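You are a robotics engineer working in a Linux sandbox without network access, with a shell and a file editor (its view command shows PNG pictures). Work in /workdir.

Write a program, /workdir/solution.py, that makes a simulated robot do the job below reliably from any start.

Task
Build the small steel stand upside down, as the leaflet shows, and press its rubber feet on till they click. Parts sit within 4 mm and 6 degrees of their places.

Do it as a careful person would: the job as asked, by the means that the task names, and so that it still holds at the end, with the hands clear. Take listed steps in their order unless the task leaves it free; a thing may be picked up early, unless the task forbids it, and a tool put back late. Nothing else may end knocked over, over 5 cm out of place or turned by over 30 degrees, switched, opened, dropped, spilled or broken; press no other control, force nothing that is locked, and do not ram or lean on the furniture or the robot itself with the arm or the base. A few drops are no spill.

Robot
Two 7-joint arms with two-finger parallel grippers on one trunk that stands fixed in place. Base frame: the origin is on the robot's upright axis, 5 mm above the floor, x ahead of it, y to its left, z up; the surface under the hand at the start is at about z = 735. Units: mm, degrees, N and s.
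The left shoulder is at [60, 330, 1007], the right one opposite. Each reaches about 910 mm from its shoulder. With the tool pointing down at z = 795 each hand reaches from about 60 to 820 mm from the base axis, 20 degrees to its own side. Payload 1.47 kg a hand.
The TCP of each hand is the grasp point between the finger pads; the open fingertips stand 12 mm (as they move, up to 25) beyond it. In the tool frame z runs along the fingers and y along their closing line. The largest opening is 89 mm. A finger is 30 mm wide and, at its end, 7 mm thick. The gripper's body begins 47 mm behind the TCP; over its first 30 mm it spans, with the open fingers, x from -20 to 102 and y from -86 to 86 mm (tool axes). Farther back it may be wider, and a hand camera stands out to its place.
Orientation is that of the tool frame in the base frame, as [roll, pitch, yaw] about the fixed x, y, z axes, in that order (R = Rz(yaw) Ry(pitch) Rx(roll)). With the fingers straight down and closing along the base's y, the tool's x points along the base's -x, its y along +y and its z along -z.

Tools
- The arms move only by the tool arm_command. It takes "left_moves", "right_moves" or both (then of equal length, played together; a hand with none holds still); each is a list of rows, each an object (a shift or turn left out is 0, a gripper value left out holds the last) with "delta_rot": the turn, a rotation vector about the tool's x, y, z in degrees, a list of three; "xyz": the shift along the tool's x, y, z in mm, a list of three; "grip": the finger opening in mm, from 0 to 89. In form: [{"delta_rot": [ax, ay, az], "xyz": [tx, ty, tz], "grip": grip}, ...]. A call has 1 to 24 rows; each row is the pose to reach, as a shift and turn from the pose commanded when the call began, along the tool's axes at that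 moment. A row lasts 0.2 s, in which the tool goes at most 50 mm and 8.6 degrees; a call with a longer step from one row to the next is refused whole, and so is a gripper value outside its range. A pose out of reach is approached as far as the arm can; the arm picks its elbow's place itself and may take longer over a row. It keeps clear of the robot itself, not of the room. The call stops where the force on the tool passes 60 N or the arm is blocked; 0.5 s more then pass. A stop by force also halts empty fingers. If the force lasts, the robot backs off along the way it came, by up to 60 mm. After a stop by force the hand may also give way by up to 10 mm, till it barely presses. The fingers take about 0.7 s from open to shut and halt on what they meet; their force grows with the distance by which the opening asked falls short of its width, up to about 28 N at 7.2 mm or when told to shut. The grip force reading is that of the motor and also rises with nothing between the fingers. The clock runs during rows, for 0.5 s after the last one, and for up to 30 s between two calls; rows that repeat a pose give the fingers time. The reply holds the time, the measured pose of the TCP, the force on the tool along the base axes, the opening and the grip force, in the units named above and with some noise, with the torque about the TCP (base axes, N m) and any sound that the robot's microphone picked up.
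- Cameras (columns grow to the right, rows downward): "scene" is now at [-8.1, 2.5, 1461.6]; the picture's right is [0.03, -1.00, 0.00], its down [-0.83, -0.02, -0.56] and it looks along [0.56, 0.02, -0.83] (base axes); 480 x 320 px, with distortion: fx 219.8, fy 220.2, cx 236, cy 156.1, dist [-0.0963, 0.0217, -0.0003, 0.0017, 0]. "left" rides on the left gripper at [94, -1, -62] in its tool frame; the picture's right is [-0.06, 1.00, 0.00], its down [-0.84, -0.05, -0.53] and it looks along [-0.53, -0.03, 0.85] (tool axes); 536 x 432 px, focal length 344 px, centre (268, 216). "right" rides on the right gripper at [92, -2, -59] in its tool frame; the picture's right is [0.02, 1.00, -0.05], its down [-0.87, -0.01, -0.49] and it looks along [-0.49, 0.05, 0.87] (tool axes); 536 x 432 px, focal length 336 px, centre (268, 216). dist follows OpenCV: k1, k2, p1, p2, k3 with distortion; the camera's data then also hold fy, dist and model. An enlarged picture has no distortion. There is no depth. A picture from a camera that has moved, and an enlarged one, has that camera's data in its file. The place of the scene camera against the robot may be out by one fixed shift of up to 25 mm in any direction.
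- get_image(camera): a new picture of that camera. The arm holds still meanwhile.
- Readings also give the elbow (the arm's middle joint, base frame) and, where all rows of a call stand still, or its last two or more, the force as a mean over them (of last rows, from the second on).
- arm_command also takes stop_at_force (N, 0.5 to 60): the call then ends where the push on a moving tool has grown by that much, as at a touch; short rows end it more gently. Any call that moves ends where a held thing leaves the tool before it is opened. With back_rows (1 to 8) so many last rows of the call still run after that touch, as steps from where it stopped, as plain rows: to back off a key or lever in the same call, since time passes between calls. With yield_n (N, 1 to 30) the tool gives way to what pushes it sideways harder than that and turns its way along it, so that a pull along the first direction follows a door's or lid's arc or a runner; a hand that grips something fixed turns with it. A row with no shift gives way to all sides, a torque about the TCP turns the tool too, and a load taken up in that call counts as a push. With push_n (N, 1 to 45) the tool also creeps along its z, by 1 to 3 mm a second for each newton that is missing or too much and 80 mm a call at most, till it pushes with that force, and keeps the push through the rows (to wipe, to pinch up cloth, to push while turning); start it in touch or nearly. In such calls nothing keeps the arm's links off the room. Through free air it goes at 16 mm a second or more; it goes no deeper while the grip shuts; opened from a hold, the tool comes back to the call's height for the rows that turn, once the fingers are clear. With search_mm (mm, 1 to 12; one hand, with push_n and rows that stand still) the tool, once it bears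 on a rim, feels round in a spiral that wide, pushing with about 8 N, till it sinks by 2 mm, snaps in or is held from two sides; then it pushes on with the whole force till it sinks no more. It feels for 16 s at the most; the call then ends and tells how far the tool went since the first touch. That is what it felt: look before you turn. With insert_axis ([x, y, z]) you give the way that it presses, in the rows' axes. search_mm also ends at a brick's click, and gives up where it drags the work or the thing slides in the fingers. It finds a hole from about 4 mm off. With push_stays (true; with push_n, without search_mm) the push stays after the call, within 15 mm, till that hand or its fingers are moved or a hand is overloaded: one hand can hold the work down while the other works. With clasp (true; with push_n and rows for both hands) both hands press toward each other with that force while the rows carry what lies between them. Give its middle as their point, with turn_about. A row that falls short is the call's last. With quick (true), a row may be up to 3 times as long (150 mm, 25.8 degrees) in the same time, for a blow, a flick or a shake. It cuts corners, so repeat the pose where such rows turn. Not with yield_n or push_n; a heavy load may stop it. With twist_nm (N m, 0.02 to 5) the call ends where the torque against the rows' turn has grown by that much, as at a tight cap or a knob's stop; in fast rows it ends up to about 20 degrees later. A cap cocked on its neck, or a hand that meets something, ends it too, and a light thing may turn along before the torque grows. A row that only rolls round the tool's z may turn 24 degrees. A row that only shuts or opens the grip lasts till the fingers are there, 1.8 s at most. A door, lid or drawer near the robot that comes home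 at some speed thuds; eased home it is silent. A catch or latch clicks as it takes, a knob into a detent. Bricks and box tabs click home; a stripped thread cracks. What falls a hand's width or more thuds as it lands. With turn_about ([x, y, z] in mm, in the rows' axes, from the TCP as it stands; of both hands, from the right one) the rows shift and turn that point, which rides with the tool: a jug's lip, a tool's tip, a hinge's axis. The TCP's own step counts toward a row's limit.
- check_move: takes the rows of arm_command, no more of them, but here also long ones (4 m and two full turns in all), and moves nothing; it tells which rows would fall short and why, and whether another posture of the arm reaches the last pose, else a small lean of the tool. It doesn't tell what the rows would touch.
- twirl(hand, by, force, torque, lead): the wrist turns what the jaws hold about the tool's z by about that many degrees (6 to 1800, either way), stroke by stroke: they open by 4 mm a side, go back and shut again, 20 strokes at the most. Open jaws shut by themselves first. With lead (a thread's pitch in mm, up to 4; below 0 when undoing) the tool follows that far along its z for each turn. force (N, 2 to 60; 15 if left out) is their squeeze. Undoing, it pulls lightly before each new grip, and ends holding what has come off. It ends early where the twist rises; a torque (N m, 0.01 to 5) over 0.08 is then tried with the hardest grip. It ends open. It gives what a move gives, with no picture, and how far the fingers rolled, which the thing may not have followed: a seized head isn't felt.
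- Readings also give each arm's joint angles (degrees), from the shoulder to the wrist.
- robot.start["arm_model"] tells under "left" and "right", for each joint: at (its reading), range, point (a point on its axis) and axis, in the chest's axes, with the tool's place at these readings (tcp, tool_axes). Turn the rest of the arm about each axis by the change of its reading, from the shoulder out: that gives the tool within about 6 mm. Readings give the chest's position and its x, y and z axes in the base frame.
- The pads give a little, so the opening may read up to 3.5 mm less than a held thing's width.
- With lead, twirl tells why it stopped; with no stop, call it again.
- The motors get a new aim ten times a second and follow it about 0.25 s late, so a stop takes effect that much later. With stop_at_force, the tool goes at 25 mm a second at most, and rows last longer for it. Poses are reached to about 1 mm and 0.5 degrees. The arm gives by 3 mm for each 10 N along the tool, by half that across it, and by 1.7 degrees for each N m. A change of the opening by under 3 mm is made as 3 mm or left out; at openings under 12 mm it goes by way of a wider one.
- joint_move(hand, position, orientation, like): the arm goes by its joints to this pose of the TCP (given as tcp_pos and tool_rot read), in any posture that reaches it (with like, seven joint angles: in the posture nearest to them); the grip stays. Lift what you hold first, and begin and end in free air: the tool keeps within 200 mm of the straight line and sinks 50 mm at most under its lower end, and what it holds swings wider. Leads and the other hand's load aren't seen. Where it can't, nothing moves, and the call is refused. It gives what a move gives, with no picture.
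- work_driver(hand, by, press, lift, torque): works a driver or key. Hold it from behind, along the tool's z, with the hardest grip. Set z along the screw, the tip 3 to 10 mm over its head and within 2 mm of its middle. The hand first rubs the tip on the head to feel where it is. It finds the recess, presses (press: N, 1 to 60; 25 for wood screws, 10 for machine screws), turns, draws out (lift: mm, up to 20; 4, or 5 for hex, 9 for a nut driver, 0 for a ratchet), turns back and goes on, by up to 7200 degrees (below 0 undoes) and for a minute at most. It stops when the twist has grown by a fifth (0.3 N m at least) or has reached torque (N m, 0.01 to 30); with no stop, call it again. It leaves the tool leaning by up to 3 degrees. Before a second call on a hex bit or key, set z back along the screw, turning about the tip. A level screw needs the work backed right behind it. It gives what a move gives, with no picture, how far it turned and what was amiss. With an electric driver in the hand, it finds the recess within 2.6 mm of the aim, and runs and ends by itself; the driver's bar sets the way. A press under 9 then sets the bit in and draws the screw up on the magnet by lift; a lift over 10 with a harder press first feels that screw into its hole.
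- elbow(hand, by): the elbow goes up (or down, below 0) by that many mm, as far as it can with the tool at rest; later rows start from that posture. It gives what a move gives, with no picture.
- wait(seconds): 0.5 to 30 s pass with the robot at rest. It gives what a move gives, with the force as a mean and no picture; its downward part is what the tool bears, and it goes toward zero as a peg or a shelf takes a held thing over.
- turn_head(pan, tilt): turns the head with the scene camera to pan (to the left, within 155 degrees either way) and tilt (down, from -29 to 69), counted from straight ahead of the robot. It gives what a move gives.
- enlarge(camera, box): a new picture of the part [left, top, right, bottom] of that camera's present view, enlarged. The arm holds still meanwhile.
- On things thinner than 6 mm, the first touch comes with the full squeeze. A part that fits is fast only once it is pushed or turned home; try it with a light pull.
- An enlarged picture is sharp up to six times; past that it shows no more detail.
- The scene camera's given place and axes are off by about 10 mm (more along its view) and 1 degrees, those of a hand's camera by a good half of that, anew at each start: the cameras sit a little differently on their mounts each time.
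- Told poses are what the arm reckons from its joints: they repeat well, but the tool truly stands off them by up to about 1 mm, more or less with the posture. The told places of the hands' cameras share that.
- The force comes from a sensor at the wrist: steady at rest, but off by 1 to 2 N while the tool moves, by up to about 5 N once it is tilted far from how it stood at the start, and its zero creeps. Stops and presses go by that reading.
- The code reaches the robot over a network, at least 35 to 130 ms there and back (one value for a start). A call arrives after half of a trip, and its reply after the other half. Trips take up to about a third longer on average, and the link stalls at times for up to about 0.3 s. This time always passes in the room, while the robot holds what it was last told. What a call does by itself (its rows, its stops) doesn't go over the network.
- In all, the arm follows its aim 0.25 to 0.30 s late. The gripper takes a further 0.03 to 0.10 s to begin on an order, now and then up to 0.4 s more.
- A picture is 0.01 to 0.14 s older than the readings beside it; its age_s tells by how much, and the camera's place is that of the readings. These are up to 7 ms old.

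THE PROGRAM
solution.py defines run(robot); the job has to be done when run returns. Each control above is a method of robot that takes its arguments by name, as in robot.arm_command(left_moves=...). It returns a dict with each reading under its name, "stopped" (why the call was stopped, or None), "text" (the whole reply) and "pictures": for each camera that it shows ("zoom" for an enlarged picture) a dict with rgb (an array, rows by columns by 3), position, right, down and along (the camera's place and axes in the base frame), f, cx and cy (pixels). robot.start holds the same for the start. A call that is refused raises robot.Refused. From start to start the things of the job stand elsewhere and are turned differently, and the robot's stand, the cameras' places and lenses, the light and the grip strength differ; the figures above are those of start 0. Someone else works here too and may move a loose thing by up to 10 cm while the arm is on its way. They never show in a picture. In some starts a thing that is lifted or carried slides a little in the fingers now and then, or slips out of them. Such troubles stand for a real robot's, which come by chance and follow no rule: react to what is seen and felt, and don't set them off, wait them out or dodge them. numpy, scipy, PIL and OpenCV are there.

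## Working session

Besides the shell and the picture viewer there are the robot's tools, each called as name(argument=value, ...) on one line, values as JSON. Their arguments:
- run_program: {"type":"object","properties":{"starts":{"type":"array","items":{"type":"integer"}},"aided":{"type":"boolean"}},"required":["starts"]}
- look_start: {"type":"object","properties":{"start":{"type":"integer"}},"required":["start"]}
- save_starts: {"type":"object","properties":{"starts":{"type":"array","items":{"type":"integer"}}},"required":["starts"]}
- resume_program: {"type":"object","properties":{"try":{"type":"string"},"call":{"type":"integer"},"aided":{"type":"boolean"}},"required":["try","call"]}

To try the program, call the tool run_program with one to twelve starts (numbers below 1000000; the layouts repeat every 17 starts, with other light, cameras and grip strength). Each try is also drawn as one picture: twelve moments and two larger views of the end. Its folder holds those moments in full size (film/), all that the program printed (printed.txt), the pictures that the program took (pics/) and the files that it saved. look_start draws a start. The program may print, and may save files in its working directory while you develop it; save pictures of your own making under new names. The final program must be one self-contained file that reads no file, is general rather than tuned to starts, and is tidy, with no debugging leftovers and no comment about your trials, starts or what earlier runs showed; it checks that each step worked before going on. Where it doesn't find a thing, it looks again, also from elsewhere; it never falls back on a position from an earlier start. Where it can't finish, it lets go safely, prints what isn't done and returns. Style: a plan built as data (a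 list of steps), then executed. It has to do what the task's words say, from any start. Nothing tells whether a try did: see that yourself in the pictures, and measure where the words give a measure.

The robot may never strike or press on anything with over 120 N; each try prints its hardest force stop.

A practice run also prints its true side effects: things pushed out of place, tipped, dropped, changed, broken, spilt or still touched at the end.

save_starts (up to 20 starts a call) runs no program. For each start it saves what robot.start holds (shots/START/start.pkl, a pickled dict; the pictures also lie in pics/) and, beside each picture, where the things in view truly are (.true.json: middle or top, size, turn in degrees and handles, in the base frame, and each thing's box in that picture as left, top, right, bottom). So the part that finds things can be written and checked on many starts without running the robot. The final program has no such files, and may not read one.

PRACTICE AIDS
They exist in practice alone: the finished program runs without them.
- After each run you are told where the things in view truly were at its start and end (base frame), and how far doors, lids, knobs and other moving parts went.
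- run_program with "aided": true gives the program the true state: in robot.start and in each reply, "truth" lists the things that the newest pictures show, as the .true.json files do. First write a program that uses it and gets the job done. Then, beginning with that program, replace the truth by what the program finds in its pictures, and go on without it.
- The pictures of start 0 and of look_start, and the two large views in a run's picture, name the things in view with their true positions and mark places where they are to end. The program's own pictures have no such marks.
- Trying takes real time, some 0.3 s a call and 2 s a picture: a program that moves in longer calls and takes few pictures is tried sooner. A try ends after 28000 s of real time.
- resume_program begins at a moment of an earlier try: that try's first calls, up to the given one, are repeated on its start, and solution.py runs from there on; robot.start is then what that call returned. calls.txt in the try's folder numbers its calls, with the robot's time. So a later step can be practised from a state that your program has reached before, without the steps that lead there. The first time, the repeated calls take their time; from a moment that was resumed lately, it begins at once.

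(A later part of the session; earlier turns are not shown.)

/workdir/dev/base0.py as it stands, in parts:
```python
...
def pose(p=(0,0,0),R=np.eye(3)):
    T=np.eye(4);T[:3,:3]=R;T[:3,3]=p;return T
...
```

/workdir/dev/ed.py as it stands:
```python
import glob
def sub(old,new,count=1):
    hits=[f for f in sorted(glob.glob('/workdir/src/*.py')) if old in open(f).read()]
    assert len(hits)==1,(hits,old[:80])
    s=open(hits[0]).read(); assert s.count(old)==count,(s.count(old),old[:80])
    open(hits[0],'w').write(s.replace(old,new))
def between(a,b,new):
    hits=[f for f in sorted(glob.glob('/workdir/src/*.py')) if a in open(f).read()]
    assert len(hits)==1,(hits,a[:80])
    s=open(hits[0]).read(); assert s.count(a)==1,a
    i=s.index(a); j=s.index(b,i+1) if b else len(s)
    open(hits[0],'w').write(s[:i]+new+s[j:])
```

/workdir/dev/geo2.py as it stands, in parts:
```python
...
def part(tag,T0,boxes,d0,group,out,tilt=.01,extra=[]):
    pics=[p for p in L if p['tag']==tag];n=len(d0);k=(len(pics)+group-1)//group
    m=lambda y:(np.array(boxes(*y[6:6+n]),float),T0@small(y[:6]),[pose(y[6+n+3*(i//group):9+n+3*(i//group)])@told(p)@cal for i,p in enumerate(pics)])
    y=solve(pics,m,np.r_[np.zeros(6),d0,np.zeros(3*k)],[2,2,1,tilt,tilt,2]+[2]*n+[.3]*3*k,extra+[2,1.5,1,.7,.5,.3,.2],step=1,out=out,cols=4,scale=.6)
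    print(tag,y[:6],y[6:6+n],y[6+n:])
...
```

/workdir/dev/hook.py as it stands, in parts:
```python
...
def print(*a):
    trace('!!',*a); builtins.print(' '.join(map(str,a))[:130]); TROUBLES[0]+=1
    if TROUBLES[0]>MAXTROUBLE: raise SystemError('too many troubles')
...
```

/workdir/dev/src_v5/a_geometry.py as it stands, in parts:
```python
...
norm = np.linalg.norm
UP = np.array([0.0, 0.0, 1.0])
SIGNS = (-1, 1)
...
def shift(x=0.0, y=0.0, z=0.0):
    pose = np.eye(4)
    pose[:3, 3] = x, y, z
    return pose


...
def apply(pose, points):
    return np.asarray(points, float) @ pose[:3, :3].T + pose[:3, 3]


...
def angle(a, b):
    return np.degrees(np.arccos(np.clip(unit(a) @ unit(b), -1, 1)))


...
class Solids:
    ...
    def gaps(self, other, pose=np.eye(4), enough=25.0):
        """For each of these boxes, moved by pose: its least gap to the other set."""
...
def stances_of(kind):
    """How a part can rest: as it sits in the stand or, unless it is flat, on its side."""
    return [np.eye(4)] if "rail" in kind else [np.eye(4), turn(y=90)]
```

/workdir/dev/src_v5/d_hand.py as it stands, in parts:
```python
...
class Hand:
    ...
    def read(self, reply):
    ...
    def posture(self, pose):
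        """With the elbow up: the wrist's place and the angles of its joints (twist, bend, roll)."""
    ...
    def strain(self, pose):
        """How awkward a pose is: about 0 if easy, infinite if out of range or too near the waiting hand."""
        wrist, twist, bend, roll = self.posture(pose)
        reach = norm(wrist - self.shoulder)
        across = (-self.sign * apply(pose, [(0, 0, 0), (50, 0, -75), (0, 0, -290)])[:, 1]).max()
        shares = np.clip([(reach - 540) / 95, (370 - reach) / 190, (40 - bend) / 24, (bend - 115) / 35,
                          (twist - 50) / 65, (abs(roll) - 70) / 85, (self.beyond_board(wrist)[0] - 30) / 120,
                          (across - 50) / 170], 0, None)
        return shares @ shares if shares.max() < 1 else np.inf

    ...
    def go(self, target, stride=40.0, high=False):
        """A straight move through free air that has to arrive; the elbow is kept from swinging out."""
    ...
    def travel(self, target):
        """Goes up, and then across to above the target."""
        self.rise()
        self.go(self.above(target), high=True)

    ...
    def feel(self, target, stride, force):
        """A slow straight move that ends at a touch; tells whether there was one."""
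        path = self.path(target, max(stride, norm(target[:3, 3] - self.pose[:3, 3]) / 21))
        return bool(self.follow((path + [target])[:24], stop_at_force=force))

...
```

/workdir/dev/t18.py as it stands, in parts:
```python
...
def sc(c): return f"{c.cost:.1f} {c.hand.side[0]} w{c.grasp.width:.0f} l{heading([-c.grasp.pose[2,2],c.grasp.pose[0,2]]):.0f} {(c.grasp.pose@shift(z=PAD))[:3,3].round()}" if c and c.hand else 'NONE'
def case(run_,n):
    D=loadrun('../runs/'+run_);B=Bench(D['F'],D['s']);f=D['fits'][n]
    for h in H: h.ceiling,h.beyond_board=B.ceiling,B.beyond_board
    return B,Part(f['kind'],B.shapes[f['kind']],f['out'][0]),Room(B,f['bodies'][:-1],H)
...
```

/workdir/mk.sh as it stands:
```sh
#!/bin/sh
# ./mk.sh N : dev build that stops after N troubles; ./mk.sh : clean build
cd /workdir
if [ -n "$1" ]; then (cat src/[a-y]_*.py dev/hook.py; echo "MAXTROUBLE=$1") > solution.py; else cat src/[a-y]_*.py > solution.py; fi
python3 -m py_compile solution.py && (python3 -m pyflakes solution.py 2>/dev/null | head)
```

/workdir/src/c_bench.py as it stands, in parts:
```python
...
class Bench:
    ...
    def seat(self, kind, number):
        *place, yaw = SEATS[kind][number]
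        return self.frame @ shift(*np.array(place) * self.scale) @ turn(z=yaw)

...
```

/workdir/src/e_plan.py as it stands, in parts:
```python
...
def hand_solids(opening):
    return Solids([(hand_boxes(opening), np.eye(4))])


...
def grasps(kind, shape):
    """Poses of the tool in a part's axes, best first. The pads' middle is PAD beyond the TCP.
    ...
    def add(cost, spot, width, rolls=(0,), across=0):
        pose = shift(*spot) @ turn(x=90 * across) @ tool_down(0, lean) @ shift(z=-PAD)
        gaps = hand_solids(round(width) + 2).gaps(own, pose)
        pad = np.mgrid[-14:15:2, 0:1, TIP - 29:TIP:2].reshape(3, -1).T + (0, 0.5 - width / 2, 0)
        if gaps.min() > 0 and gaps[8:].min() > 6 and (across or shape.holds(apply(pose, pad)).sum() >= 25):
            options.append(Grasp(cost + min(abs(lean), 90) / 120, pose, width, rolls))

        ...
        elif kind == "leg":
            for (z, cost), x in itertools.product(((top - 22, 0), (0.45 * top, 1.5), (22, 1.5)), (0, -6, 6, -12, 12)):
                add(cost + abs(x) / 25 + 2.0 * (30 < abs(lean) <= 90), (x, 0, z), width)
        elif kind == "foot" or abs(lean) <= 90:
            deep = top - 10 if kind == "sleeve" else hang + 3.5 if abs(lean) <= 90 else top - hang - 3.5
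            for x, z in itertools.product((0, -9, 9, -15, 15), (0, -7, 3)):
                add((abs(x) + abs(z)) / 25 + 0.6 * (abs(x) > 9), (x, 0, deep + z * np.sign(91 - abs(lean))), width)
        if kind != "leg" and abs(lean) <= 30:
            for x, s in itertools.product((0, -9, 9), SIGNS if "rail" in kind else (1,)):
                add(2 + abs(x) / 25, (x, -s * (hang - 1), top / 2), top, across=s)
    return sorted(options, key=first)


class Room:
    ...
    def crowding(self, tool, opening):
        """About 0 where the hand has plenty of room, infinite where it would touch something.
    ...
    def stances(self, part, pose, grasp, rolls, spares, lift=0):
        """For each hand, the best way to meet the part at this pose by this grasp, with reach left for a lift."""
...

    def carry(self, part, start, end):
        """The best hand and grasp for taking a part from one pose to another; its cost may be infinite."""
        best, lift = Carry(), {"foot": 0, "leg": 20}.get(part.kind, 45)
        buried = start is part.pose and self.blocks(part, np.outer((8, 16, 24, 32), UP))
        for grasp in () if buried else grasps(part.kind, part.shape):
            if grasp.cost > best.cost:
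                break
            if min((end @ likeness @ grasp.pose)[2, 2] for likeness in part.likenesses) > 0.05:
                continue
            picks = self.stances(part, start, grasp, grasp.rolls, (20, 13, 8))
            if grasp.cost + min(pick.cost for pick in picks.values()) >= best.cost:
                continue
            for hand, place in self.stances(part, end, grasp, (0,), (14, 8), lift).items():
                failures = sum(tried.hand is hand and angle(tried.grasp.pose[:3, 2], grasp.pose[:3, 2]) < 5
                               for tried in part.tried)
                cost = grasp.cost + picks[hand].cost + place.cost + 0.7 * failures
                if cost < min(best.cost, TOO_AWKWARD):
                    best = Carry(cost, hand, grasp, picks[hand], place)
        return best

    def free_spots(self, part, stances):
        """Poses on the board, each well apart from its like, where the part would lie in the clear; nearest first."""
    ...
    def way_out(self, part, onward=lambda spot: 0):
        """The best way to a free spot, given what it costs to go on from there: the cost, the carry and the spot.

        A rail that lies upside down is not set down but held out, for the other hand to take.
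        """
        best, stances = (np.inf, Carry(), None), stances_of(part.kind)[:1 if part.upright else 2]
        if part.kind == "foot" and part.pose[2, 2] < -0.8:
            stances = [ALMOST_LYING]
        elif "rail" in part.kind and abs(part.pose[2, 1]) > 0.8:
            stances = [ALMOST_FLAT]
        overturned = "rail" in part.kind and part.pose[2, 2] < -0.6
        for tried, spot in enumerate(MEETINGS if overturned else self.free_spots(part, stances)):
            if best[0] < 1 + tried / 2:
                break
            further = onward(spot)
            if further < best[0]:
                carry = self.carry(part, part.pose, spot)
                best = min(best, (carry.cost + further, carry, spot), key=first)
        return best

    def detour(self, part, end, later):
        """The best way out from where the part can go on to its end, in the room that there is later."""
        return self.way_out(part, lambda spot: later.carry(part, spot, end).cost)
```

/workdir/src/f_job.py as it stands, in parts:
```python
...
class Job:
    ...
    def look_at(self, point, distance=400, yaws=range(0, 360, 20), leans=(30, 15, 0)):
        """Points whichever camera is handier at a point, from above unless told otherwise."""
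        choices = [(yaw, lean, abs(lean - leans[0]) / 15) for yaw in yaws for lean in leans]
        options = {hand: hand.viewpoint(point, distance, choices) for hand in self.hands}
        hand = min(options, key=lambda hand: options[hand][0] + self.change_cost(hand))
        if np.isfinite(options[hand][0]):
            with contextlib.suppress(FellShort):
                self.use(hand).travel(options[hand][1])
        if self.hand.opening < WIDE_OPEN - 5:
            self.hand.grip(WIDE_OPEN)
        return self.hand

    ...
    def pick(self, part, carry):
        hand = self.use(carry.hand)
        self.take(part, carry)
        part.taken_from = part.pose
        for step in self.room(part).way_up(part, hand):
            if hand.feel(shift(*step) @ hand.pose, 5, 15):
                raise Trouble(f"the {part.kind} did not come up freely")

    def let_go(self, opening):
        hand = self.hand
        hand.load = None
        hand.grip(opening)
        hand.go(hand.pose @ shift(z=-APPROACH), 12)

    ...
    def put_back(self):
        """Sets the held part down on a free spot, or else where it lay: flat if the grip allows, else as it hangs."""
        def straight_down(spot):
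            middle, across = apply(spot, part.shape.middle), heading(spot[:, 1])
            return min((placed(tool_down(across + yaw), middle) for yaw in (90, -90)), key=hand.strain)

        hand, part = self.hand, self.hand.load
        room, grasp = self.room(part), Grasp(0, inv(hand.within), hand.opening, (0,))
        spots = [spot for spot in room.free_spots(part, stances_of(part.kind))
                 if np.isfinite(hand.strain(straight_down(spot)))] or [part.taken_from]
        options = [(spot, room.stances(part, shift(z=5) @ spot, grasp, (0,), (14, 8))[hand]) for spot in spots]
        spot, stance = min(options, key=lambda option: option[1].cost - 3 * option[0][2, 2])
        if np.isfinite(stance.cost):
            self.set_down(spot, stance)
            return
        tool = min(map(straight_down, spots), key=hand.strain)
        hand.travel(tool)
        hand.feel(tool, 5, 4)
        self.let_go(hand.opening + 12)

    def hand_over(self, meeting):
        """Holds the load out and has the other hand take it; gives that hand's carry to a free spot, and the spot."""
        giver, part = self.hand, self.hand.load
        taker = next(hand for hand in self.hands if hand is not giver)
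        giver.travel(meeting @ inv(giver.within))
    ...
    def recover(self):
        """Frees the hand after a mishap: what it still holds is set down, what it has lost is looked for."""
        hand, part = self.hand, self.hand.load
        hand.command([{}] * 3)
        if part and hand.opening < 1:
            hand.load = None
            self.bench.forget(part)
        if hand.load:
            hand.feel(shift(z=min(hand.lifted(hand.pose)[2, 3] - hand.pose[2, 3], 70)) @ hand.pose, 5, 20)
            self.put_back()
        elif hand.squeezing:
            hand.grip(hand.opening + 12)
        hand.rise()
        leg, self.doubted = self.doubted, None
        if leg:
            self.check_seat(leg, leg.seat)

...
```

```bash
cd /workdir; cp -r src dev/src_v6; cat > /tmp/e.py <<'E'
exec(open('/workdir/dev/ed.py').read())
sub('''        shares = np.clip([(reach - 540)''','''        forearm = wrist + np.outer((0, 0.2, 0.4), self.shoulder + 250 * UP - wrist) - self.shoulder * UP
        from_trunk = norm(np.maximum(forearm, (-np.inf, -np.inf, 0)), axis=1).min()
        shares = np.clip([(reach - 540)''')
sub('''(across - 50) / 170], 0, None)''','''(across - 50) / 170, (180 - from_trunk) / 70], 0, None)''')
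sub('''infinite if out of range or too near the waiting hand."""''','''infinite if out of range or too near the trunk or the other hand."""''')
E
python3 /tmp/e.py; cd dev; python3 t18.py > /tmp/after2.txt 2>&1; diff /tmp/after.txt /tmp/after2.txt | cut -c1-150; cat > t34.py <<'E'
from t18 import *
B,p,R=case('034_start126',159)
for k in 2,3:
    S=B.seat(p.kind,k);t=time.time();d=R.detour(p,S,R);print(p.middle,sc(R.carry(p,p.pose,S)),d[0],sc(d[1]),time.time()-t)
    if d[1].hand: T=p.pose@d[1].pick.likeness@d[1].pick.tool;print(T[:3,2],d[1].hand.posture(T))
E
python3 t34.py
```

```text
1,2c1,2
< {'leg': 228, 'long rail': 208, 'short rail': 205, 'sleeve': 210, 'foot': 359}
< NONE 3.8728100337600657 2.1 r w20 l-90 [  0. -14.  10.] 5.878505706787109
---
> {'leg': 228, 'long rail': 224, 'short rail': 221, 'sleeve': 210, 'foot': 359}
> NONE 3.8728100337600657 2.1 r w20 l-90 [  0. -14.  10.] 6.268006086349487
4c4
< [array([ 0.,  0., 35.]), array([-5.  ,  8.66,  0.  ])] 0.011177301406860352
---
> [array([ 0.,  0., 35.]), array([-5.  ,  8.66,  0.  ])] 0.011188268661499023
6,8c6,8
< [array([ 0.,  0., 35.]), array([20.,  0.,  0.])] 0.028005123138427734
< side 2.230498285161095 2.2 l w14 l-90 [ 0. 13.  7.] 5.253368884708586 5.661854982376099
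< side 2.096854461438338 2.1 l w14 l-90 [  0. -13.   7.] 5.017460578819893 6.116334915161133
---
> [array([ 0.,  0., 35.]), array([20.,  0.,  0.])] 0.028633832931518555
> side 2.230498285161095 2.2 l w14 l-90 [ 0. 13.  7.] 5.273906643837213 6.552562952041626
> side 2.177797526467838 2.2 l w14 l-90 [  0. -15.   7.] 5.033406994554584 9.108330726623535
[ 283.28 -117.34  768.83] NONE inf NONE 102.00587224960327
[ 283.28 -117.34  768.83] NONE inf NONE 107.57282209396362
```

```bash
cd /workdir/dev; cat > t35.py <<'E'
from t18 import *
B,p,R=case('034_start126',159)
o=[]
for g in grasps(p.kind,p.shape):
    s=R.stances(p,p.pose,g,g.rolls,(20,13,8))
    for h in H:
        if np.isfinite(s[h].cost):
            T=p.pose@s[h].likeness@s[h].tool;o.append((g.cost+s[h].cost,h.side,round(g.width),round(g.cost,1),round(h.strain(T),1),T[:3,2].round(2),g))
o.sort(key=first)
for x in o[:8]: print(x[:-1])
print(len(o))
S=R.free_spots(p,stances_of('foot'));print(len(S))
for s in S[:4]: t=time.time();print(s[:3,3],s[2,2],sc(R.carry(p,p.pose,s)),time.time()-t)
E
python3 t35.py
```

```text
0
114
[ 289.94 -271.78  768.48] 2.220446049250313e-16 NONE 0.7231459617614746
[ 283.5  -294.55  768.48] 2.220446049250313e-16 NONE 0.7269289493560791
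[ 276.66 -294.59  768.48] 2.220446049250313e-16 NONE 0.7086915969848633
[ 280.82 -301.14  768.48] 2.220446049250313e-16 NONE 0.7067937850952148
```

```bash
cd /workdir/dev; cat > t35.py <<'E'
from t18 import *
B,p,R=case('034_start126',159)
def shares(h,pose):
    wrist, twist, bend, roll = h.posture(pose);reach = norm(wrist - h.shoulder)
    across = (-h.sign * apply(pose, [(0, 0, 0), (50, 0, -75), (0, 0, -290)])[:, 1]).max()
    forearm = wrist + np.outer((0, 0.2, 0.4), h.shoulder + 250 * UP - wrist) - h.shoulder * UP
    return f"{h.side[0]} reach{reach:.0f} bend{bend:.0f} tw{twist:.0f} roll{roll:.0f} tr{norm(np.maximum(forearm, (-np.inf, -np.inf, 0)), axis=1).min():.0f} = {h.strain(pose):.1f}"
seen=set()
for g in grasps(p.kind,p.shape):
    for l in p.likenesses:
        T=p.pose@l@g.pose
        if T[2,2]<0.05 and np.isfinite(c:=R.crowding(T,round(g.width)+8)):
            key=(tuple(T[:3,2].round(1)),tuple(T[:3,0].round(1)))
            if key not in seen: seen.add(key);print(round(g.width),T[:3,2],T[:3,0],round(c,1),*[shares(h,T) for h in H],sep=' | ')
for lean in 0,15,30:
  for g in grasps(p.kind,p.shape):
    for l in p.likenesses:
        T=p.pose@l@g.pose
        if g.width<22 and T[0,0]<0 and abs(angle(T[:3,2],-UP)-lean)<2 and T[0,2]>-0.05: print(lean,hand_solids(27).gaps(R.things,T).round(),hand_solids(27).gaps(R.ground,T)[:2].round())
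E
python3 t35.py
```

```text
19 | [ 0.86 -0.12 -0.49] | [ 0.49 -0.07  0.87] | 0.0 | l reach384 bend59 tw87 roll153 tr81 = inf | r reach225 bend62 tw81 roll-168 tr132 = inf
```

```bash
cd /workdir; cat > /tmp/e.py <<'E'
exec(open('/workdir/dev/ed.py').read())
sub('''itertools.product((0, -9, 9), SIGNS if "rail" in kind else (1,)):''','''itertools.product((0, -9, 9), SIGNS):''')
E
python3 /tmp/e.py; cd dev; python3 t35.py | cut -c1-170; timeout 400 python3 t34.py
```

```text
19 | [ 0.27 -0.04 -0.96] | [-0.95  0.13 -0.27] | 1.0 | l reach394 bend29 tw29 roll-96 tr200 = 0.5 | r reach202 bend21 tw37 roll90 tr267 = 1.4
19 | [ 0.5  -0.07 -0.86] | [-0.85  0.12 -0.51] | 0.0 | l reach384 bend32 tw60 roll-65 tr176 = 0.3 | r reach200 bend28 tw71 roll53 tr245 = 1.1
19 | [ 0.86 -0.12 -0.49] | [ 0.49 -0.07  0.87] | 0.0 | l reach384 bend59 tw87 roll153 tr81 = inf | r reach225 bend62 tw81 roll-168 tr132 = inf
0 [11. 15. 18. 14. 20. 12. 21. 11.  7. -0. -9. 25. 25. 25.] [12. 12.]
0 [  5.   6.  11.   5.  12.   4.  12.   2.  -2.  -8. -10.  25.  25.  25.] [12. 13.]
0 [20. 24. 20. 23. 25. 21. 25. 20. 16. -0. -8. 25. 25. 25.] [12. 12.]
15 [15. 12. 21. 15. 25. 21. 25. 24. 24. 15.  6. 25. 25. 25.] [12. 12.]
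15 [ 8.  3. 12.  6. 20. 12. 25. 15. 15. 11. -3. 25. 25. 25.] [13. 13.]
15 [17. 21. 25. 24. 25. 25. 25. 25. 25. 23. 15. 25. 25. 25.] [12. 12.]
30 [16. 11. 23. 17. 25. 25. 25. 25. 25. 25. 25. 25. 25. 25.] [12. 12.]
30 [ 7.  2. 14.  8. 25. 21. 25. 25. 25. 25. 25. 25. 25. 25.] [13. 13.]
30 [25. 20. 25. 25. 25. 25. 25. 25. 25. 25. 25. 25. 25. 25.] [12. 12.]
[ 283.28 -117.34  768.83] NONE 5.844974665569461 3.5 r w19 l-90 [ 0. 17.  9.] 9.835142135620117
[ 0.5  -0.07 -0.86] (array([ 175.96, -169.06, 1029.08]), np.float64(70.73744525539266), np.float64(28.402386318815886), np.float64(53.459111250376836))
[ 283.28 -117.34  768.83] NONE 6.038496588062042 3.5 r w19 l-90 [ 0. 17.  9.] 9.559289932250977
[ 0.5  -0.07 -0.86] (array([ 175.96, -169.06, 1029.08]), np.float64(70.73744525539266), np.float64(28.402386318815886), np.float64(53.459111250376836))
```

```bash
cd /workdir; cat > /tmp/e.py <<'E'
exec(open('/workdir/dev/ed.py').read())
sub('''            picks = self.stances(part, start, grasp, grasp.rolls, (20, 13, 8))
''','''            picks = self.picks(part, start, grasp)
''')
sub('''    def carry(self, part, start, end):''','''    def picks(self, part, pose, grasp):
        return self.stances(part, pose, grasp, grasp.rolls, (20, 13, 8))

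    def can_grasp(self, part):
        return any(np.isfinite(pick.cost) for grasp in grasps(part.kind, part.shape)
                   for pick in self.picks(part, part.pose, grasp).values())

    def carry(self, part, start, end):''')
sub('''        if part.kind == "foot" and part.pose[2, 2] < -0.8:
''','''        if not self.can_grasp(part):
            return best
        if part.kind == "foot" and part.pose[2, 2] < -0.8:
''')
sub('''            self.put_back()
        elif hand.squeezing:''','''            try:
                self.put_back()
            except FellShort:
                self.put_down(shift(z=self.bench.level - hand.pose[2, 3]) @ hand.pose)
        elif hand.squeezing:''')
sub('''        hand.travel(tool)
        hand.feel(tool, 5, 4)
        self.let_go(hand.opening + 12)
''','''        hand.travel(tool)
        self.put_down(tool)

    def put_down(self, tool):
        """Lowers the held part as it hangs until it touches, and lets go."""
        self.hand.feel(tool, 5, 4)
        self.let_go(self.hand.opening + 12)
''')
E
python3 /tmp/e.py; grep -n "def recover" -A26 src/f_job.py
```

```text
489:    def recover(self):
490-        """Frees the hand after a mishap: what it still holds is set down, what it has lost is looked for."""
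491-        hand, part = self.hand, self.hand.load
492-        hand.command([{}] * 3)
493-        if part and hand.opening < 1:
494-            hand.load = None
495-            self.bench.forget(part)
496-        if hand.load:
497-            hand.feel(shift(z=min(hand.lifted(hand.pose)[2, 3] - hand.pose[2, 3], 70)) @ hand.pose, 5, 20)
498-            try:
499-                self.put_back()
500-            except FellShort:
501-                self.put_down(shift(z=self.bench.level - hand.pose[2, 3]) @ hand.pose)
502-        elif hand.squeezing:
503-            hand.grip(hand.opening + 12)
504-        hand.rise()
505-        leg, self.doubted = self.doubted, None
506-        if leg:
507-            self.check_seat(leg, leg.seat)
508-
509-    def withdraw(self):
510-        self.recover()
511-        self.park()
512-
513-
514-def entries(seat, holes, mouths):
515-    """For each hole, the part's pose as that hole reaches its mouth; a rail goes on one end first."""
```

```bash
cd /workdir; cat > /tmp/e.py <<'E'
exec(open('/workdir/dev/ed.py').read())
sub('''            try:
                self.put_back()
            except FellShort:
                self.put_down(shift(z=self.bench.level - hand.pose[2, 3]) @ hand.pose)
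''','''            with contextlib.suppress(FellShort):
                self.put_back()
        if hand.load:
            self.put_down(shift(z=self.bench.level - hand.pose[2, 3]) @ hand.pose)
''')
E
python3 /tmp/e.py; awk 'length>120{print FILENAME": "FNR}' src/*.py; ./mk.sh 14
```

```text
(no output)
```

run_program(starts=[126,130,131,132,133,134,135,136,143,142])

```text
start 126: the program ran to its end; ended at 1478 s after 958 calls; force stops 0; side effects: none; picture: runs/037_start126/film.png
truly, at the start (base frame, mm): stand leg middle [451.0, 253.0, 835.0], turned 90.0 degrees; square sleeve middle [281.0, 187.0, 775.0], turned -158.0 degrees; stand leg middle [455.0, -334.0, 835.0], turned 90.0 degrees; square sleeve middle [626.0, -306.0, 757.0], turned 172.0 degrees; stand leg middle [530.0, -333.0, 835.0], turned 4.0 degrees; square sleeve middle [300.0, -253.0, 775.0], turned 178.0 degrees; stand leg middle [524.0, 225.0, 835.0], turned 78.0 degrees; square sleeve middle [375.0, 405.0, 764.0], turned -102.0 degrees; long rail middle [430.0, 138.0, 762.0], turned 172.0 degrees; long rail middle [232.0, 182.0, 762.0], turned -88.0 degrees; short rail middle [593.0, -396.0, 762.0], turned -1.0 degrees; short rail middle [609.0, -252.0, 760.0], turned -176.0 degrees; rubber foot middle [492.0, 338.0, 765.0], turned -26.0 degrees; rubber foot middle [260.0, -64.0, 765.0], turned 38.0 degrees; rubber foot middle [405.0, -437.0, 765.0], turned 58.0 degrees; rubber foot middle [423.0, 379.0, 758.0], turned -68.0 degrees
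truly, at the end (base frame, mm): stand leg middle [329.0, 63.0, 838.0], turned 1.0 degrees; square sleeve middle [330.0, 63.0, 884.0], turned 91.0 degrees; stand leg middle [331.0, -146.0, 838.0], turned 90.0 degrees; square sleeve middle [483.0, -145.0, 884.0], turned 91.0 degrees; square sleeve middle [331.0, -146.0, 884.0], turned -180.0 degrees; stand leg middle [482.0, 65.0, 838.0], turned 0.0 degrees; square sleeve middle [482.0, 64.0, 884.0], turned -89.0 degrees; long rail middle [482.0, -40.0, 866.0], turned 90.0 degrees; long rail middle [330.0, -41.0, 866.0], turned -89.0 degrees; short rail middle [407.0, -145.0, 868.0], turned 0.0 degrees; short rail middle [405.0, 64.0, 868.0], turned -180.0 degrees; rubber foot middle [482.0, 65.0, 913.0], turned -89.0 degrees; rubber foot middle [331.0, -146.0, 913.0], turned 1.0 degrees; rubber foot middle [483.0, -145.0, 913.0], turned 1.0 degrees; rubber foot middle [329.0, 63.0, 913.0], turned -90.0 degrees; paint tin middle [653.0, 576.0, 824.0], turned 154.0 degrees
The stand is built and its feet are pressed on.

start 130: the program ran to its end; ended at 1426 s after 967 calls; force stops 0; side effects: none; picture: runs/037_start130/film.png
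truly, at the start (base frame, mm): stand leg middle [545.0, 217.0, 824.0], turned 88.0 degrees; square sleeve middle [382.0, 288.0, 762.0], turned 166.0 degrees; stand leg middle [519.0, -389.0, 824.0], turned 88.0 degrees; square sleeve middle [655.0, -294.0, 762.0], turned 33.0 degrees; stand leg middle [596.0, -393.0, 824.0], turned 2.0 degrees; square sleeve middle [597.0, -231.0, 762.0], turned 72.0 degrees; stand leg middle [622.0, 213.0, 824.0], turned 88.0 degrees; square sleeve middle [327.0, 144.0, 762.0], turned -68.0 degrees; long rail middle [506.0, 100.0, 749.0], turned -178.0 degrees; long rail middle [500.0, 170.0, 749.0], turned 176.0 degrees; short rail middle [637.0, -462.0, 749.0], turned -7.0 degrees; short rail middle [464.0, -329.0, 749.0], turned 167.0 degrees; rubber foot middle [492.0, 285.0, 752.0], turned -92.0 degrees; rubber foot middle [455.0, -522.0, 740.0], turned 85.0 degrees; rubber foot middle [376.0, 351.0, 740.0], turned 173.0 degrees; stand frame middle [484.0, -84.0, 761.0], turned -92.0 degrees
truly, at the end (base frame, mm): stand leg middle [410.0, 26.0, 827.0], turned -3.0 degrees; square sleeve middle [568.0, 19.0, 874.0], turned -92.0 degrees; stand leg middle [400.0, -189.0, 827.0], turned 88.0 degrees; square sleeve middle [559.0, -196.0, 874.0], turned 88.0 degrees; square sleeve middle [401.0, -189.0, 874.0], turned 87.0 degrees; stand leg middle [567.0, 19.0, 827.0], turned 88.0 degrees; square sleeve middle [409.0, 26.0, 874.0], turned 177.0 degrees; long rail middle [563.0, -88.0, 856.0], turned -92.0 degrees; long rail middle [405.0, -81.0, 856.0], turned 88.0 degrees; short rail middle [480.0, -193.0, 858.0], turned -2.0 degrees; short rail middle [489.0, 22.0, 858.0], turned 177.0 degrees; rubber foot middle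 [567.0, 19.0, 905.0], turned 178.0 degrees; rubber foot middle [401.0, -189.0, 905.0], turned -3.0 degrees; rubber foot middle [559.0, -196.0, 905.0], turned 88.0 degrees; rubber foot middle [410.0, 26.0, 905.0], turned -3.0 degrees
fit sleeve 2: the sleeve was no longer there
The stand is built and its feet are pressed on.

start 131: the program ran to its end; ended at 1279 s after 873 calls; force stops 0; side effects: none; picture: runs/037_start131/film.png
truly, at the start (base frame, mm): stand leg middle [575.0, 271.0, 830.0], turned 93.0 degrees; square sleeve middle [357.0, 305.0, 769.0], turned -177.0 degrees; stand leg middle [604.0, -328.0, 830.0], turned 93.0 degrees; square sleeve middle [389.0, -296.0, 769.0], turned -138.0 degrees; stand leg middle [680.0, -325.0, 830.0], turned 93.0 degrees; square sleeve middle [725.0, -261.0, 769.0], turned 94.0 degrees; stand leg middle [623.0, 278.0, 830.0], turned -79.0 degrees; square sleeve middle [387.0, 362.0, 769.0], turned -135.0 degrees; long rail middle [545.0, 145.0, 756.0], turned -173.0 degrees; long rail middle [542.0, 209.0, 756.0], turned 180.0 degrees; short rail middle [613.0, -215.0, 756.0], turned 7.0 degrees; short rail middle [597.0, -470.0, 751.0], turned -162.0 degrees; rubber foot middle [483.0, 305.0, 759.0], turned 100.0 degrees; rubber foot middle [488.0, -336.0, 759.0], turned -151.0 degrees; rubber foot middle [471.0, -225.0, 759.0], turned 8.0 degrees; rubber foot middle [615.0, 340.0, 759.0], turned -82.0 degrees
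truly, at the end (base frame, mm): square sleeve middle [460.0, 72.0, 880.0], turned 93.0 degrees; square sleeve middle [470.0, -141.0, 880.0], turned -87.0 degrees; square sleeve middle [626.0, -133.0, 880.0], turned 3.0 degrees; square sleeve middle [615.0, 80.0, 880.0], turned 3.0 degrees; long rail middle [465.0, -35.0, 861.0], turned 93.0 degrees; long rail middle [620.0, -27.0, 861.0], turned -87.0 degrees; short rail middle [538.0, 76.0, 864.0], turned 3.0 degrees; short rail middle [549.0, -137.0, 864.0], turned -177.0 degrees; rubber foot middle [459.0, 72.0, 910.0], turned 3.0 degrees; rubber foot middle [626.0, -133.0, 910.0], turned -177.0 degrees; rubber foot middle [470.0, -141.0, 910.0], turned 93.0 degrees; rubber foot middle [615.0, 80.0, 910.0], turned -87.0 degrees; oil can middle [474.0, 576.0, 830.0], turned -136.0 degrees
The stand is built and its feet are pressed on.

start 132: the program ran to its end; ended at 1297 s after 872 calls; force stops 0; side effects: none; picture: runs/037_start132/film.png
truly, at the start (base frame, mm): stand leg middle [528.0, 229.0, 826.0], turned 89.0 degrees; square sleeve middle [656.0, 29.0, 763.0], turned -176.0 degrees; stand leg middle [513.0, -389.0, 826.0], turned 89.0 degrees; square sleeve middle [421.0, -439.0, 763.0], turned 54.0 degrees; stand leg middle [591.0, -391.0, 826.0], turned 89.0 degrees; square sleeve middle [504.0, -519.0, 751.0], turned -111.0 degrees; stand leg middle [606.0, 227.0, 826.0], turned 89.0 degrees; square sleeve middle [652.0, 274.0, 763.0], turned 33.0 degrees; long rail middle [472.0, 114.0, 749.0], turned 176.0 degrees; long rail middle [480.0, 170.0, 749.0], turned -2.0 degrees; short rail middle [452.0, -253.0, 749.0], turned 174.0 degrees; short rail middle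 [472.0, -317.0, 749.0], turned 170.0 degrees; rubber foot middle [329.0, 67.0, 752.0], turned -162.0 degrees; rubber foot middle [644.0, -191.0, 752.0], turned -166.0 degrees; rubber foot middle [422.0, 356.0, 748.0], turned -131.0 degrees; stand frame middle [471.0, -79.0, 762.0], turned -91.0 degrees
truly, at the end (base frame, mm): square sleeve middle [555.0, 29.0, 877.0], turned -91.0 degrees; square sleeve middle [388.0, -186.0, 877.0], turned 179.0 degrees; square sleeve middle [549.0, -191.0, 877.0], turned 178.0 degrees; stand leg middle [555.0, 29.0, 829.0], turned -1.0 degrees; long rail middle [392.0, -77.0, 858.0], turned -91.0 degrees; long rail middle [553.0, -81.0, 858.0], turned 89.0 degrees; short rail middle [474.0, 31.0, 861.0], turned 179.0 degrees; short rail middle [468.0, -188.0, 861.0], turned 179.0 degrees; rubber foot middle [393.0, 33.0, 909.0], turned 89.0 degrees; rubber foot middle [549.0, -190.0, 909.0], turned -92.0 degrees; rubber foot middle [388.0, -187.0, 909.0], turned -2.0 degrees; rubber foot middle [555.0, 29.0, 909.0], turned -1.0 degrees
The stand is built and its feet are pressed on.

start 133: the program ran to its end; ended at 1456 s after 946 calls; force stops 0; side effects: none; picture: runs/037_start133/film.png
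truly, at the start (base frame, mm): stand leg middle [650.0, 242.0, 838.0], turned 85.0 degrees; square sleeve middle [748.0, 296.0, 773.0], turned -125.0 degrees; stand leg middle [592.0, -383.0, 838.0], turned -94.0 degrees; square sleeve middle [376.0, -328.0, 773.0], turned 154.0 degrees; stand leg middle [671.0, -391.0, 838.0], turned 85.0 degrees; square sleeve middle [696.0, -240.0, 773.0], turned 10.0 degrees; stand leg middle [729.0, 234.0, 838.0], turned 85.0 degrees; square sleeve middle [407.0, 176.0, 773.0], turned 116.0 degrees; long rail middle [600.0, 110.0, 760.0], turned -180.0 degrees; long rail middle [611.0, 178.0, 760.0], turned -7.0 degrees; short rail middle [650.0, -298.0, 760.0], turned -176.0 degrees; short rail middle [422.0, -102.0, 760.0], turned 86.0 degrees; rubber foot middle [722.0, 54.0, 763.0], turned -15.0 degrees; rubber foot middle [579.0, -481.0, 763.0], turned 134.0 degrees; rubber foot middle [561.0, 236.0, 763.0], turned -147.0 degrees; stand frame middle [571.0, -66.0, 773.0], turned -95.0 degrees
truly, at the end (base frame, mm): stand leg middle [500.0, 52.0, 841.0], turned -5.0 degrees; square sleeve middle [663.0, 37.0, 890.0], turned -96.0 degrees; stand leg middle [479.0, -170.0, 841.0], turned -95.0 degrees; square sleeve middle [479.0, -170.0, 890.0], turned -95.0 degrees; square sleeve middle [643.0, -185.0, 890.0], turned -5.0 degrees; square sleeve middle [500.0, 52.0, 890.0], turned -5.0 degrees; long rail middle [490.0, -59.0, 870.0], turned 85.0 degrees; long rail middle [653.0, -75.0, 870.0], turned 85.0 degrees; short rail middle [581.0, 44.0, 873.0], turned 175.0 degrees; short rail middle [561.0, -178.0, 873.0], turned -5.0 degrees; rubber foot middle [500.0, 52.0, 921.0], turned -6.0 degrees; rubber foot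 middle [479.0, -170.0, 921.0], turned -95.0 degrees; rubber foot middle [643.0, -185.0, 921.0], turned 84.0 degrees; rubber foot middle [663.0, 37.0, 921.0], turned -95.0 degrees; oil can middle [589.0, 526.0, 834.0], turned 2.0 degrees
The stand is built and its feet are pressed on.

start 134: the program ran to its end; ended at 1724 s after 1115 calls; force stops 0; side effects: none; picture: runs/037_start134/film.png
truly, at the start (base frame, mm): stand leg middle [620.0, 281.0, 831.0], turned 90.0 degrees; square sleeve middle [679.0, 423.0, 753.0], turned -174.0 degrees; stand leg middle [624.0, -303.0, 831.0], turned 90.0 degrees; square sleeve middle [582.0, -451.0, 760.0], turned -80.0 degrees; stand leg middle [698.0, -303.0, 831.0], turned 89.0 degrees; square sleeve middle [500.0, -295.0, 771.0], turned -73.0 degrees; stand leg middle [694.0, 282.0, 831.0], turned 90.0 degrees; square sleeve middle [453.0, 72.0, 771.0], turned 179.0 degrees; long rail middle [585.0, 150.0, 759.0], turned -178.0 degrees; long rail middle [582.0, 230.0, 759.0], turned 173.0 degrees; short rail middle [579.0, -175.0, 759.0], turned -170.0 degrees; short rail middle [732.0, -145.0, 759.0], turned -77.0 degrees; rubber foot middle [734.0, 75.0, 762.0], turned 116.0 degrees; rubber foot middle [392.0, -148.0, 760.0], turned 62.0 degrees; rubber foot middle [434.0, -112.0, 762.0], turned 84.0 degrees; rubber foot middle [398.0, 252.0, 762.0], turned 152.0 degrees
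truly, at the end (base frame, mm): stand leg middle [499.0, 92.0, 834.0], turned 0.0 degrees; square sleeve middle [651.0, 93.0, 880.0], turned -179.0 degrees; square sleeve middle [654.0, -115.0, 880.0], turned 90.0 degrees; square sleeve middle [501.0, -115.0, 880.0], turned 1.0 degrees; stand leg middle [651.0, 93.0, 834.0], turned 91.0 degrees; square sleeve middle [499.0, 92.0, 880.0], turned -90.0 degrees; long rail middle [652.0, -11.0, 862.0], turned 90.0 degrees; long rail middle [500.0, -12.0, 862.0], turned 90.0 degrees; short rail middle [577.0, -115.0, 865.0], turned -180.0 degrees; short rail middle [575.0, 93.0, 865.0], turned -179.0 degrees; rubber foot middle [651.0, 93.0, 909.0], turned -89.0 degrees; rubber foot middle [501.0, -115.0, 909.0], turned 91.0 degrees; rubber foot middle [653.0, -115.0, 909.0], turned 91.0 degrees; rubber foot middle [499.0, 92.0, 909.0], turned 89.0 degrees; tumbler middle [614.0, 588.0, 787.0], turned 161.0 degrees
make room for the stand: the foot slipped out of the fingers
make room for the stand: the foot slipped out of the fingers
fit foot 3: a part was not where it had been
fit foot 3: a part was not where it had been
The stand is built and its feet are pressed on.

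start 135: the program ran to its end; ended at 1496 s after 957 calls; force stops 0; side effects: none; picture: runs/037_start135/film.png
truly, at the start (base frame, mm): stand leg middle [587.0, 230.0, 829.0], turned 84.0 degrees; square sleeve middle [599.0, 334.0, 766.0], turned -49.0 degrees; stand leg middle [526.0, -377.0, 829.0], turned 84.0 degrees; square sleeve middle [343.0, -303.0, 766.0], turned 174.0 degrees; stand leg middle [603.0, -385.0, 829.0], turned 84.0 degrees; square sleeve middle [399.0, -427.0, 766.0], turned -151.0 degrees; stand leg middle [664.0, 222.0, 829.0], turned 84.0 degrees; square sleeve middle [696.0, 265.0, 766.0], turned -29.0 degrees; long rail middle [533.0, 115.0, 753.0], turned 177.0 degrees; long rail middle [540.0, 189.0, 753.0], turned 168.0 degrees; short rail middle [495.0, -232.0, 753.0], turned 179.0 degrees; short rail middle [465.0, -296.0, 753.0], turned 179.0 degrees; rubber foot middle [488.0, 273.0, 756.0], turned -44.0 degrees; rubber foot middle [360.0, -221.0, 756.0], turned -114.0 degrees; rubber foot middle [398.0, -497.0, 745.0], turned 103.0 degrees; rubber foot middle [393.0, 22.0, 756.0], turned -79.0 degrees
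truly, at the end (base frame, mm): stand leg middle [576.0, -185.0, 832.0], turned 84.0 degrees; square sleeve middle [576.0, -185.0, 880.0], turned 84.0 degrees; square sleeve middle [598.0, 31.0, 880.0], turned -96.0 degrees; long rail middle [587.0, -77.0, 861.0], turned -95.0 degrees; long rail middle [429.0, -62.0, 861.0], turned 84.0 degrees; short rail middle [518.0, 39.0, 864.0], turned 174.0 degrees; short rail middle [496.0, -177.0, 864.0], turned 174.0 degrees; rubber foot middle [598.0, 31.0, 910.0], turned -95.0 degrees; rubber foot middle [418.0, -169.0, 910.0], turned 174.0 degrees; rubber foot middle [576.0, -185.0, 910.0], turned 84.0 degrees; rubber foot middle [440.0, 47.0, 910.0], turned 174.0 degrees; oil can middle [618.0, -709.0, 828.0], turned -176.0 degrees
fit sleeve 1: the sleeve slipped out of the fingers
fit foot 4: the foot was no longer there
The stand is built and its feet are pressed on.

start 136: the program ran to its end; ended at 1233 s after 842 calls; force stops 0; side effects: none; picture: runs/037_start136/film.png
truly, at the start (base frame, mm): stand leg middle [476.0, 253.0, 827.0], turned 97.0 degrees; square sleeve middle [620.0, 58.0, 766.0], turned 97.0 degrees; stand leg middle [544.0, -341.0, 827.0], turned 97.0 degrees; square sleeve middle [636.0, -199.0, 766.0], turned -162.0 degrees; stand leg middle [620.0, -332.0, 827.0], turned 97.0 degrees; square sleeve middle [361.0, -294.0, 766.0], turned 81.0 degrees; stand leg middle [551.0, 261.0, 827.0], turned 97.0 degrees; square sleeve middle [267.0, 248.0, 766.0], turned -166.0 degrees; long rail middle [429.0, 120.0, 753.0], turned 14.0 degrees; long rail middle [441.0, 178.0, 753.0], turned -165.0 degrees; short rail middle [504.0, -247.0, 753.0], turned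 32.0 degrees; short rail middle [301.0, -140.0, 753.0], turned -84.0 degrees; rubber foot middle [431.0, 309.0, 756.0], turned 108.0 degrees; rubber foot middle [335.0, -396.0, 756.0], turned 90.0 degrees; rubber foot middle [599.0, -381.0, 756.0], turned -70.0 degrees; rubber foot middle [367.0, 278.0, 756.0], turned -152.0 degrees
truly, at the end (base frame, mm): square sleeve middle [529.0, 66.0, 877.0], turned 97.0 degrees; stand leg middle [398.0, -163.0, 830.0], turned 97.0 degrees; square sleeve middle [553.0, -146.0, 877.0], turned -84.0 degrees; square sleeve middle [399.0, -163.0, 877.0], turned -173.0 degrees; square sleeve middle [374.0, 48.0, 877.0], turned 97.0 degrees; long rail middle [387.0, -59.0, 858.0], turned 97.0 degrees; long rail middle [541.0, -40.0, 858.0], turned 97.0 degrees; short rail middle [475.0, -155.0, 861.0], turned 7.0 degrees; short rail middle [451.0, 56.0, 861.0], turned -173.0 degrees; rubber foot middle [529.0, 65.0, 907.0], turned 6.0 degrees; rubber foot middle [398.0, -163.0, 907.0], turned -174.0 degrees; rubber foot middle [553.0, -146.0, 907.0], turned 6.0 degrees; rubber foot middle [374.0, 47.0, 907.0], turned 97.0 degrees
The stand is built and its feet are pressed on.

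start 143: the program ran to its end; ended at 1880 s after 1214 calls; force stops 0; side effects: none; picture: runs/037_start143/film.png
truly, at the start (base frame, mm): stand leg middle [451.0, 253.0, 835.0], turned 90.0 degrees; square sleeve middle [281.0, 187.0, 775.0], turned -158.0 degrees; stand leg middle [455.0, -334.0, 835.0], turned 90.0 degrees; square sleeve middle [627.0, -307.0, 757.0], turned 162.0 degrees; stand leg middle [530.0, -333.0, 835.0], turned 4.0 degrees; square sleeve middle [300.0, -253.0, 775.0], turned 178.0 degrees; stand leg middle [524.0, 225.0, 835.0], turned 78.0 degrees; square sleeve middle [375.0, 405.0, 764.0], turned -102.0 degrees; long rail middle [430.0, 138.0, 762.0], turned 172.0 degrees; long rail middle [232.0, 182.0, 762.0], turned -88.0 degrees; short rail middle [593.0, -396.0, 762.0], turned -1.0 degrees; short rail middle [609.0, -252.0, 760.0], turned -176.0 degrees; rubber foot middle [492.0, 338.0, 765.0], turned -26.0 degrees; rubber foot middle [260.0, -64.0, 765.0], turned 38.0 degrees; rubber foot middle [405.0, -437.0, 765.0], turned 58.0 degrees; rubber foot middle [423.0, 380.0, 758.0], turned -70.0 degrees
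truly, at the end (base frame, mm): stand leg middle [330.0, 63.0, 838.0], turned 0.0 degrees; square sleeve middle [330.0, 63.0, 884.0], turned -180.0 degrees; stand leg middle [331.0, -146.0, 838.0], turned 90.0 degrees; square sleeve middle [331.0, -146.0, 884.0], turned -90.0 degrees; stand leg middle [484.0, -144.0, 838.0], turned 0.0 degrees; square sleeve middle [485.0, -144.0, 884.0], turned -180.0 degrees; square sleeve middle [483.0, 64.0, 884.0], turned -90.0 degrees; long rail middle [484.0, -40.0, 866.0], turned 91.0 degrees; long rail middle [331.0, -41.0, 866.0], turned -89.0 degrees; short rail middle [408.0, -145.0, 868.0], turned 0.0 degrees; short rail middle [406.0, 64.0, 868.0], turned -180.0 degrees; rubber foot middle [483.0, 64.0, 913.0], turned -89.0 degrees; rubber foot middle [331.0, -146.0, 913.0], turned -180.0 degrees; rubber foot middle [484.0, -144.0, 913.0], turned 0.0 degrees; rubber foot middle [330.0, 63.0, 913.0], turned -90.0 degrees; paint tin middle [653.0, 576.0, 824.0], turned 154.0 degrees
fit short rail 1: the short rail slipped out of the fingers
fit short rail 1: the short rail slipped out of the fingers
fit sleeve 2: a part was not where it had been
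fit sleeve 4: the sleeve is not seen in the fingers
fit sleeve 4: a part was not where it had been
The stand is built and its feet are pressed on.

start 142: the program ran to its end; ended at 1921 s after 1318 calls; force stops 0; side effects: none; picture: runs/037_start142/film.png
truly, at the start (base frame, mm): stand leg middle [457.0, 199.0, 842.0], turned 90.0 degrees; square sleeve middle [244.0, 190.0, 779.0], turned 143.0 degrees; stand leg middle [454.0, -417.0, 842.0], turned 90.0 degrees; square sleeve middle [406.0, -568.0, 760.0], turned 27.0 degrees; stand leg middle [532.0, -418.0, 842.0], turned 88.0 degrees; square sleeve middle [614.0, -260.0, 767.0], turned 34.0 degrees; stand leg middle [535.0, 199.0, 842.0], turned 89.0 degrees; square sleeve middle [500.0, 289.0, 779.0], turned -145.0 degrees; long rail middle [404.0, 66.0, 766.0], turned 172.0 degrees; long rail middle [414.0, 125.0, 766.0], turned 173.0 degrees; short rail middle [320.0, -368.0, 766.0], turned -41.0 degrees; short rail middle [542.0, -195.0, 766.0], turned -93.0 degrees; rubber foot middle [378.0, 338.0, 757.0], turned -117.0 degrees; rubber foot middle [258.0, -97.0, 769.0], turned -4.0 degrees; rubber foot middle [491.0, -474.0, 769.0], turned 122.0 degrees; rubber foot middle [298.0, 269.0, 769.0], turned -21.0 degrees
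truly, at the end (base frame, mm): stand leg middle [327.0, 1.0, 845.0], turned 0.0 degrees; square sleeve middle [328.0, 2.0, 894.0], turned 0.0 degrees; stand leg middle [326.0, -218.0, 845.0], turned 90.0 degrees; square sleeve middle [487.0, -219.0, 894.0], turned 90.0 degrees; stand leg middle [487.0, 0.0, 845.0], turned 90.0 degrees; square sleeve middle [487.0, 0.0, 894.0], turned -90.0 degrees; long rail middle [326.0, -109.0, 875.0], turned -90.0 degrees; long rail middle [487.0, -109.0, 875.0], turned -90.0 degrees; short rail middle [407.0, -218.0, 878.0], turned 0.0 degrees; short rail middle [407.0, 0.0, 878.0], turned 180.0 degrees; rubber foot middle [487.0, 0.0, 925.0], turned 90.0 degrees; rubber foot middle [326.0, -218.0, 925.0], turned 179.0 degrees; rubber foot middle [487.0, -219.0, 925.0], turned 90.0 degrees; rubber foot middle [327.0, 1.0, 925.0], turned -180.0 degrees
fit sleeve 4: the sleeve slipped out of the fingers
fit foot 3: the foot slipped out of the fingers
fit foot 4: a part was not where it had been
fit foot 4: the foot would not go on
The stand is built and its feet are pressed on.
```

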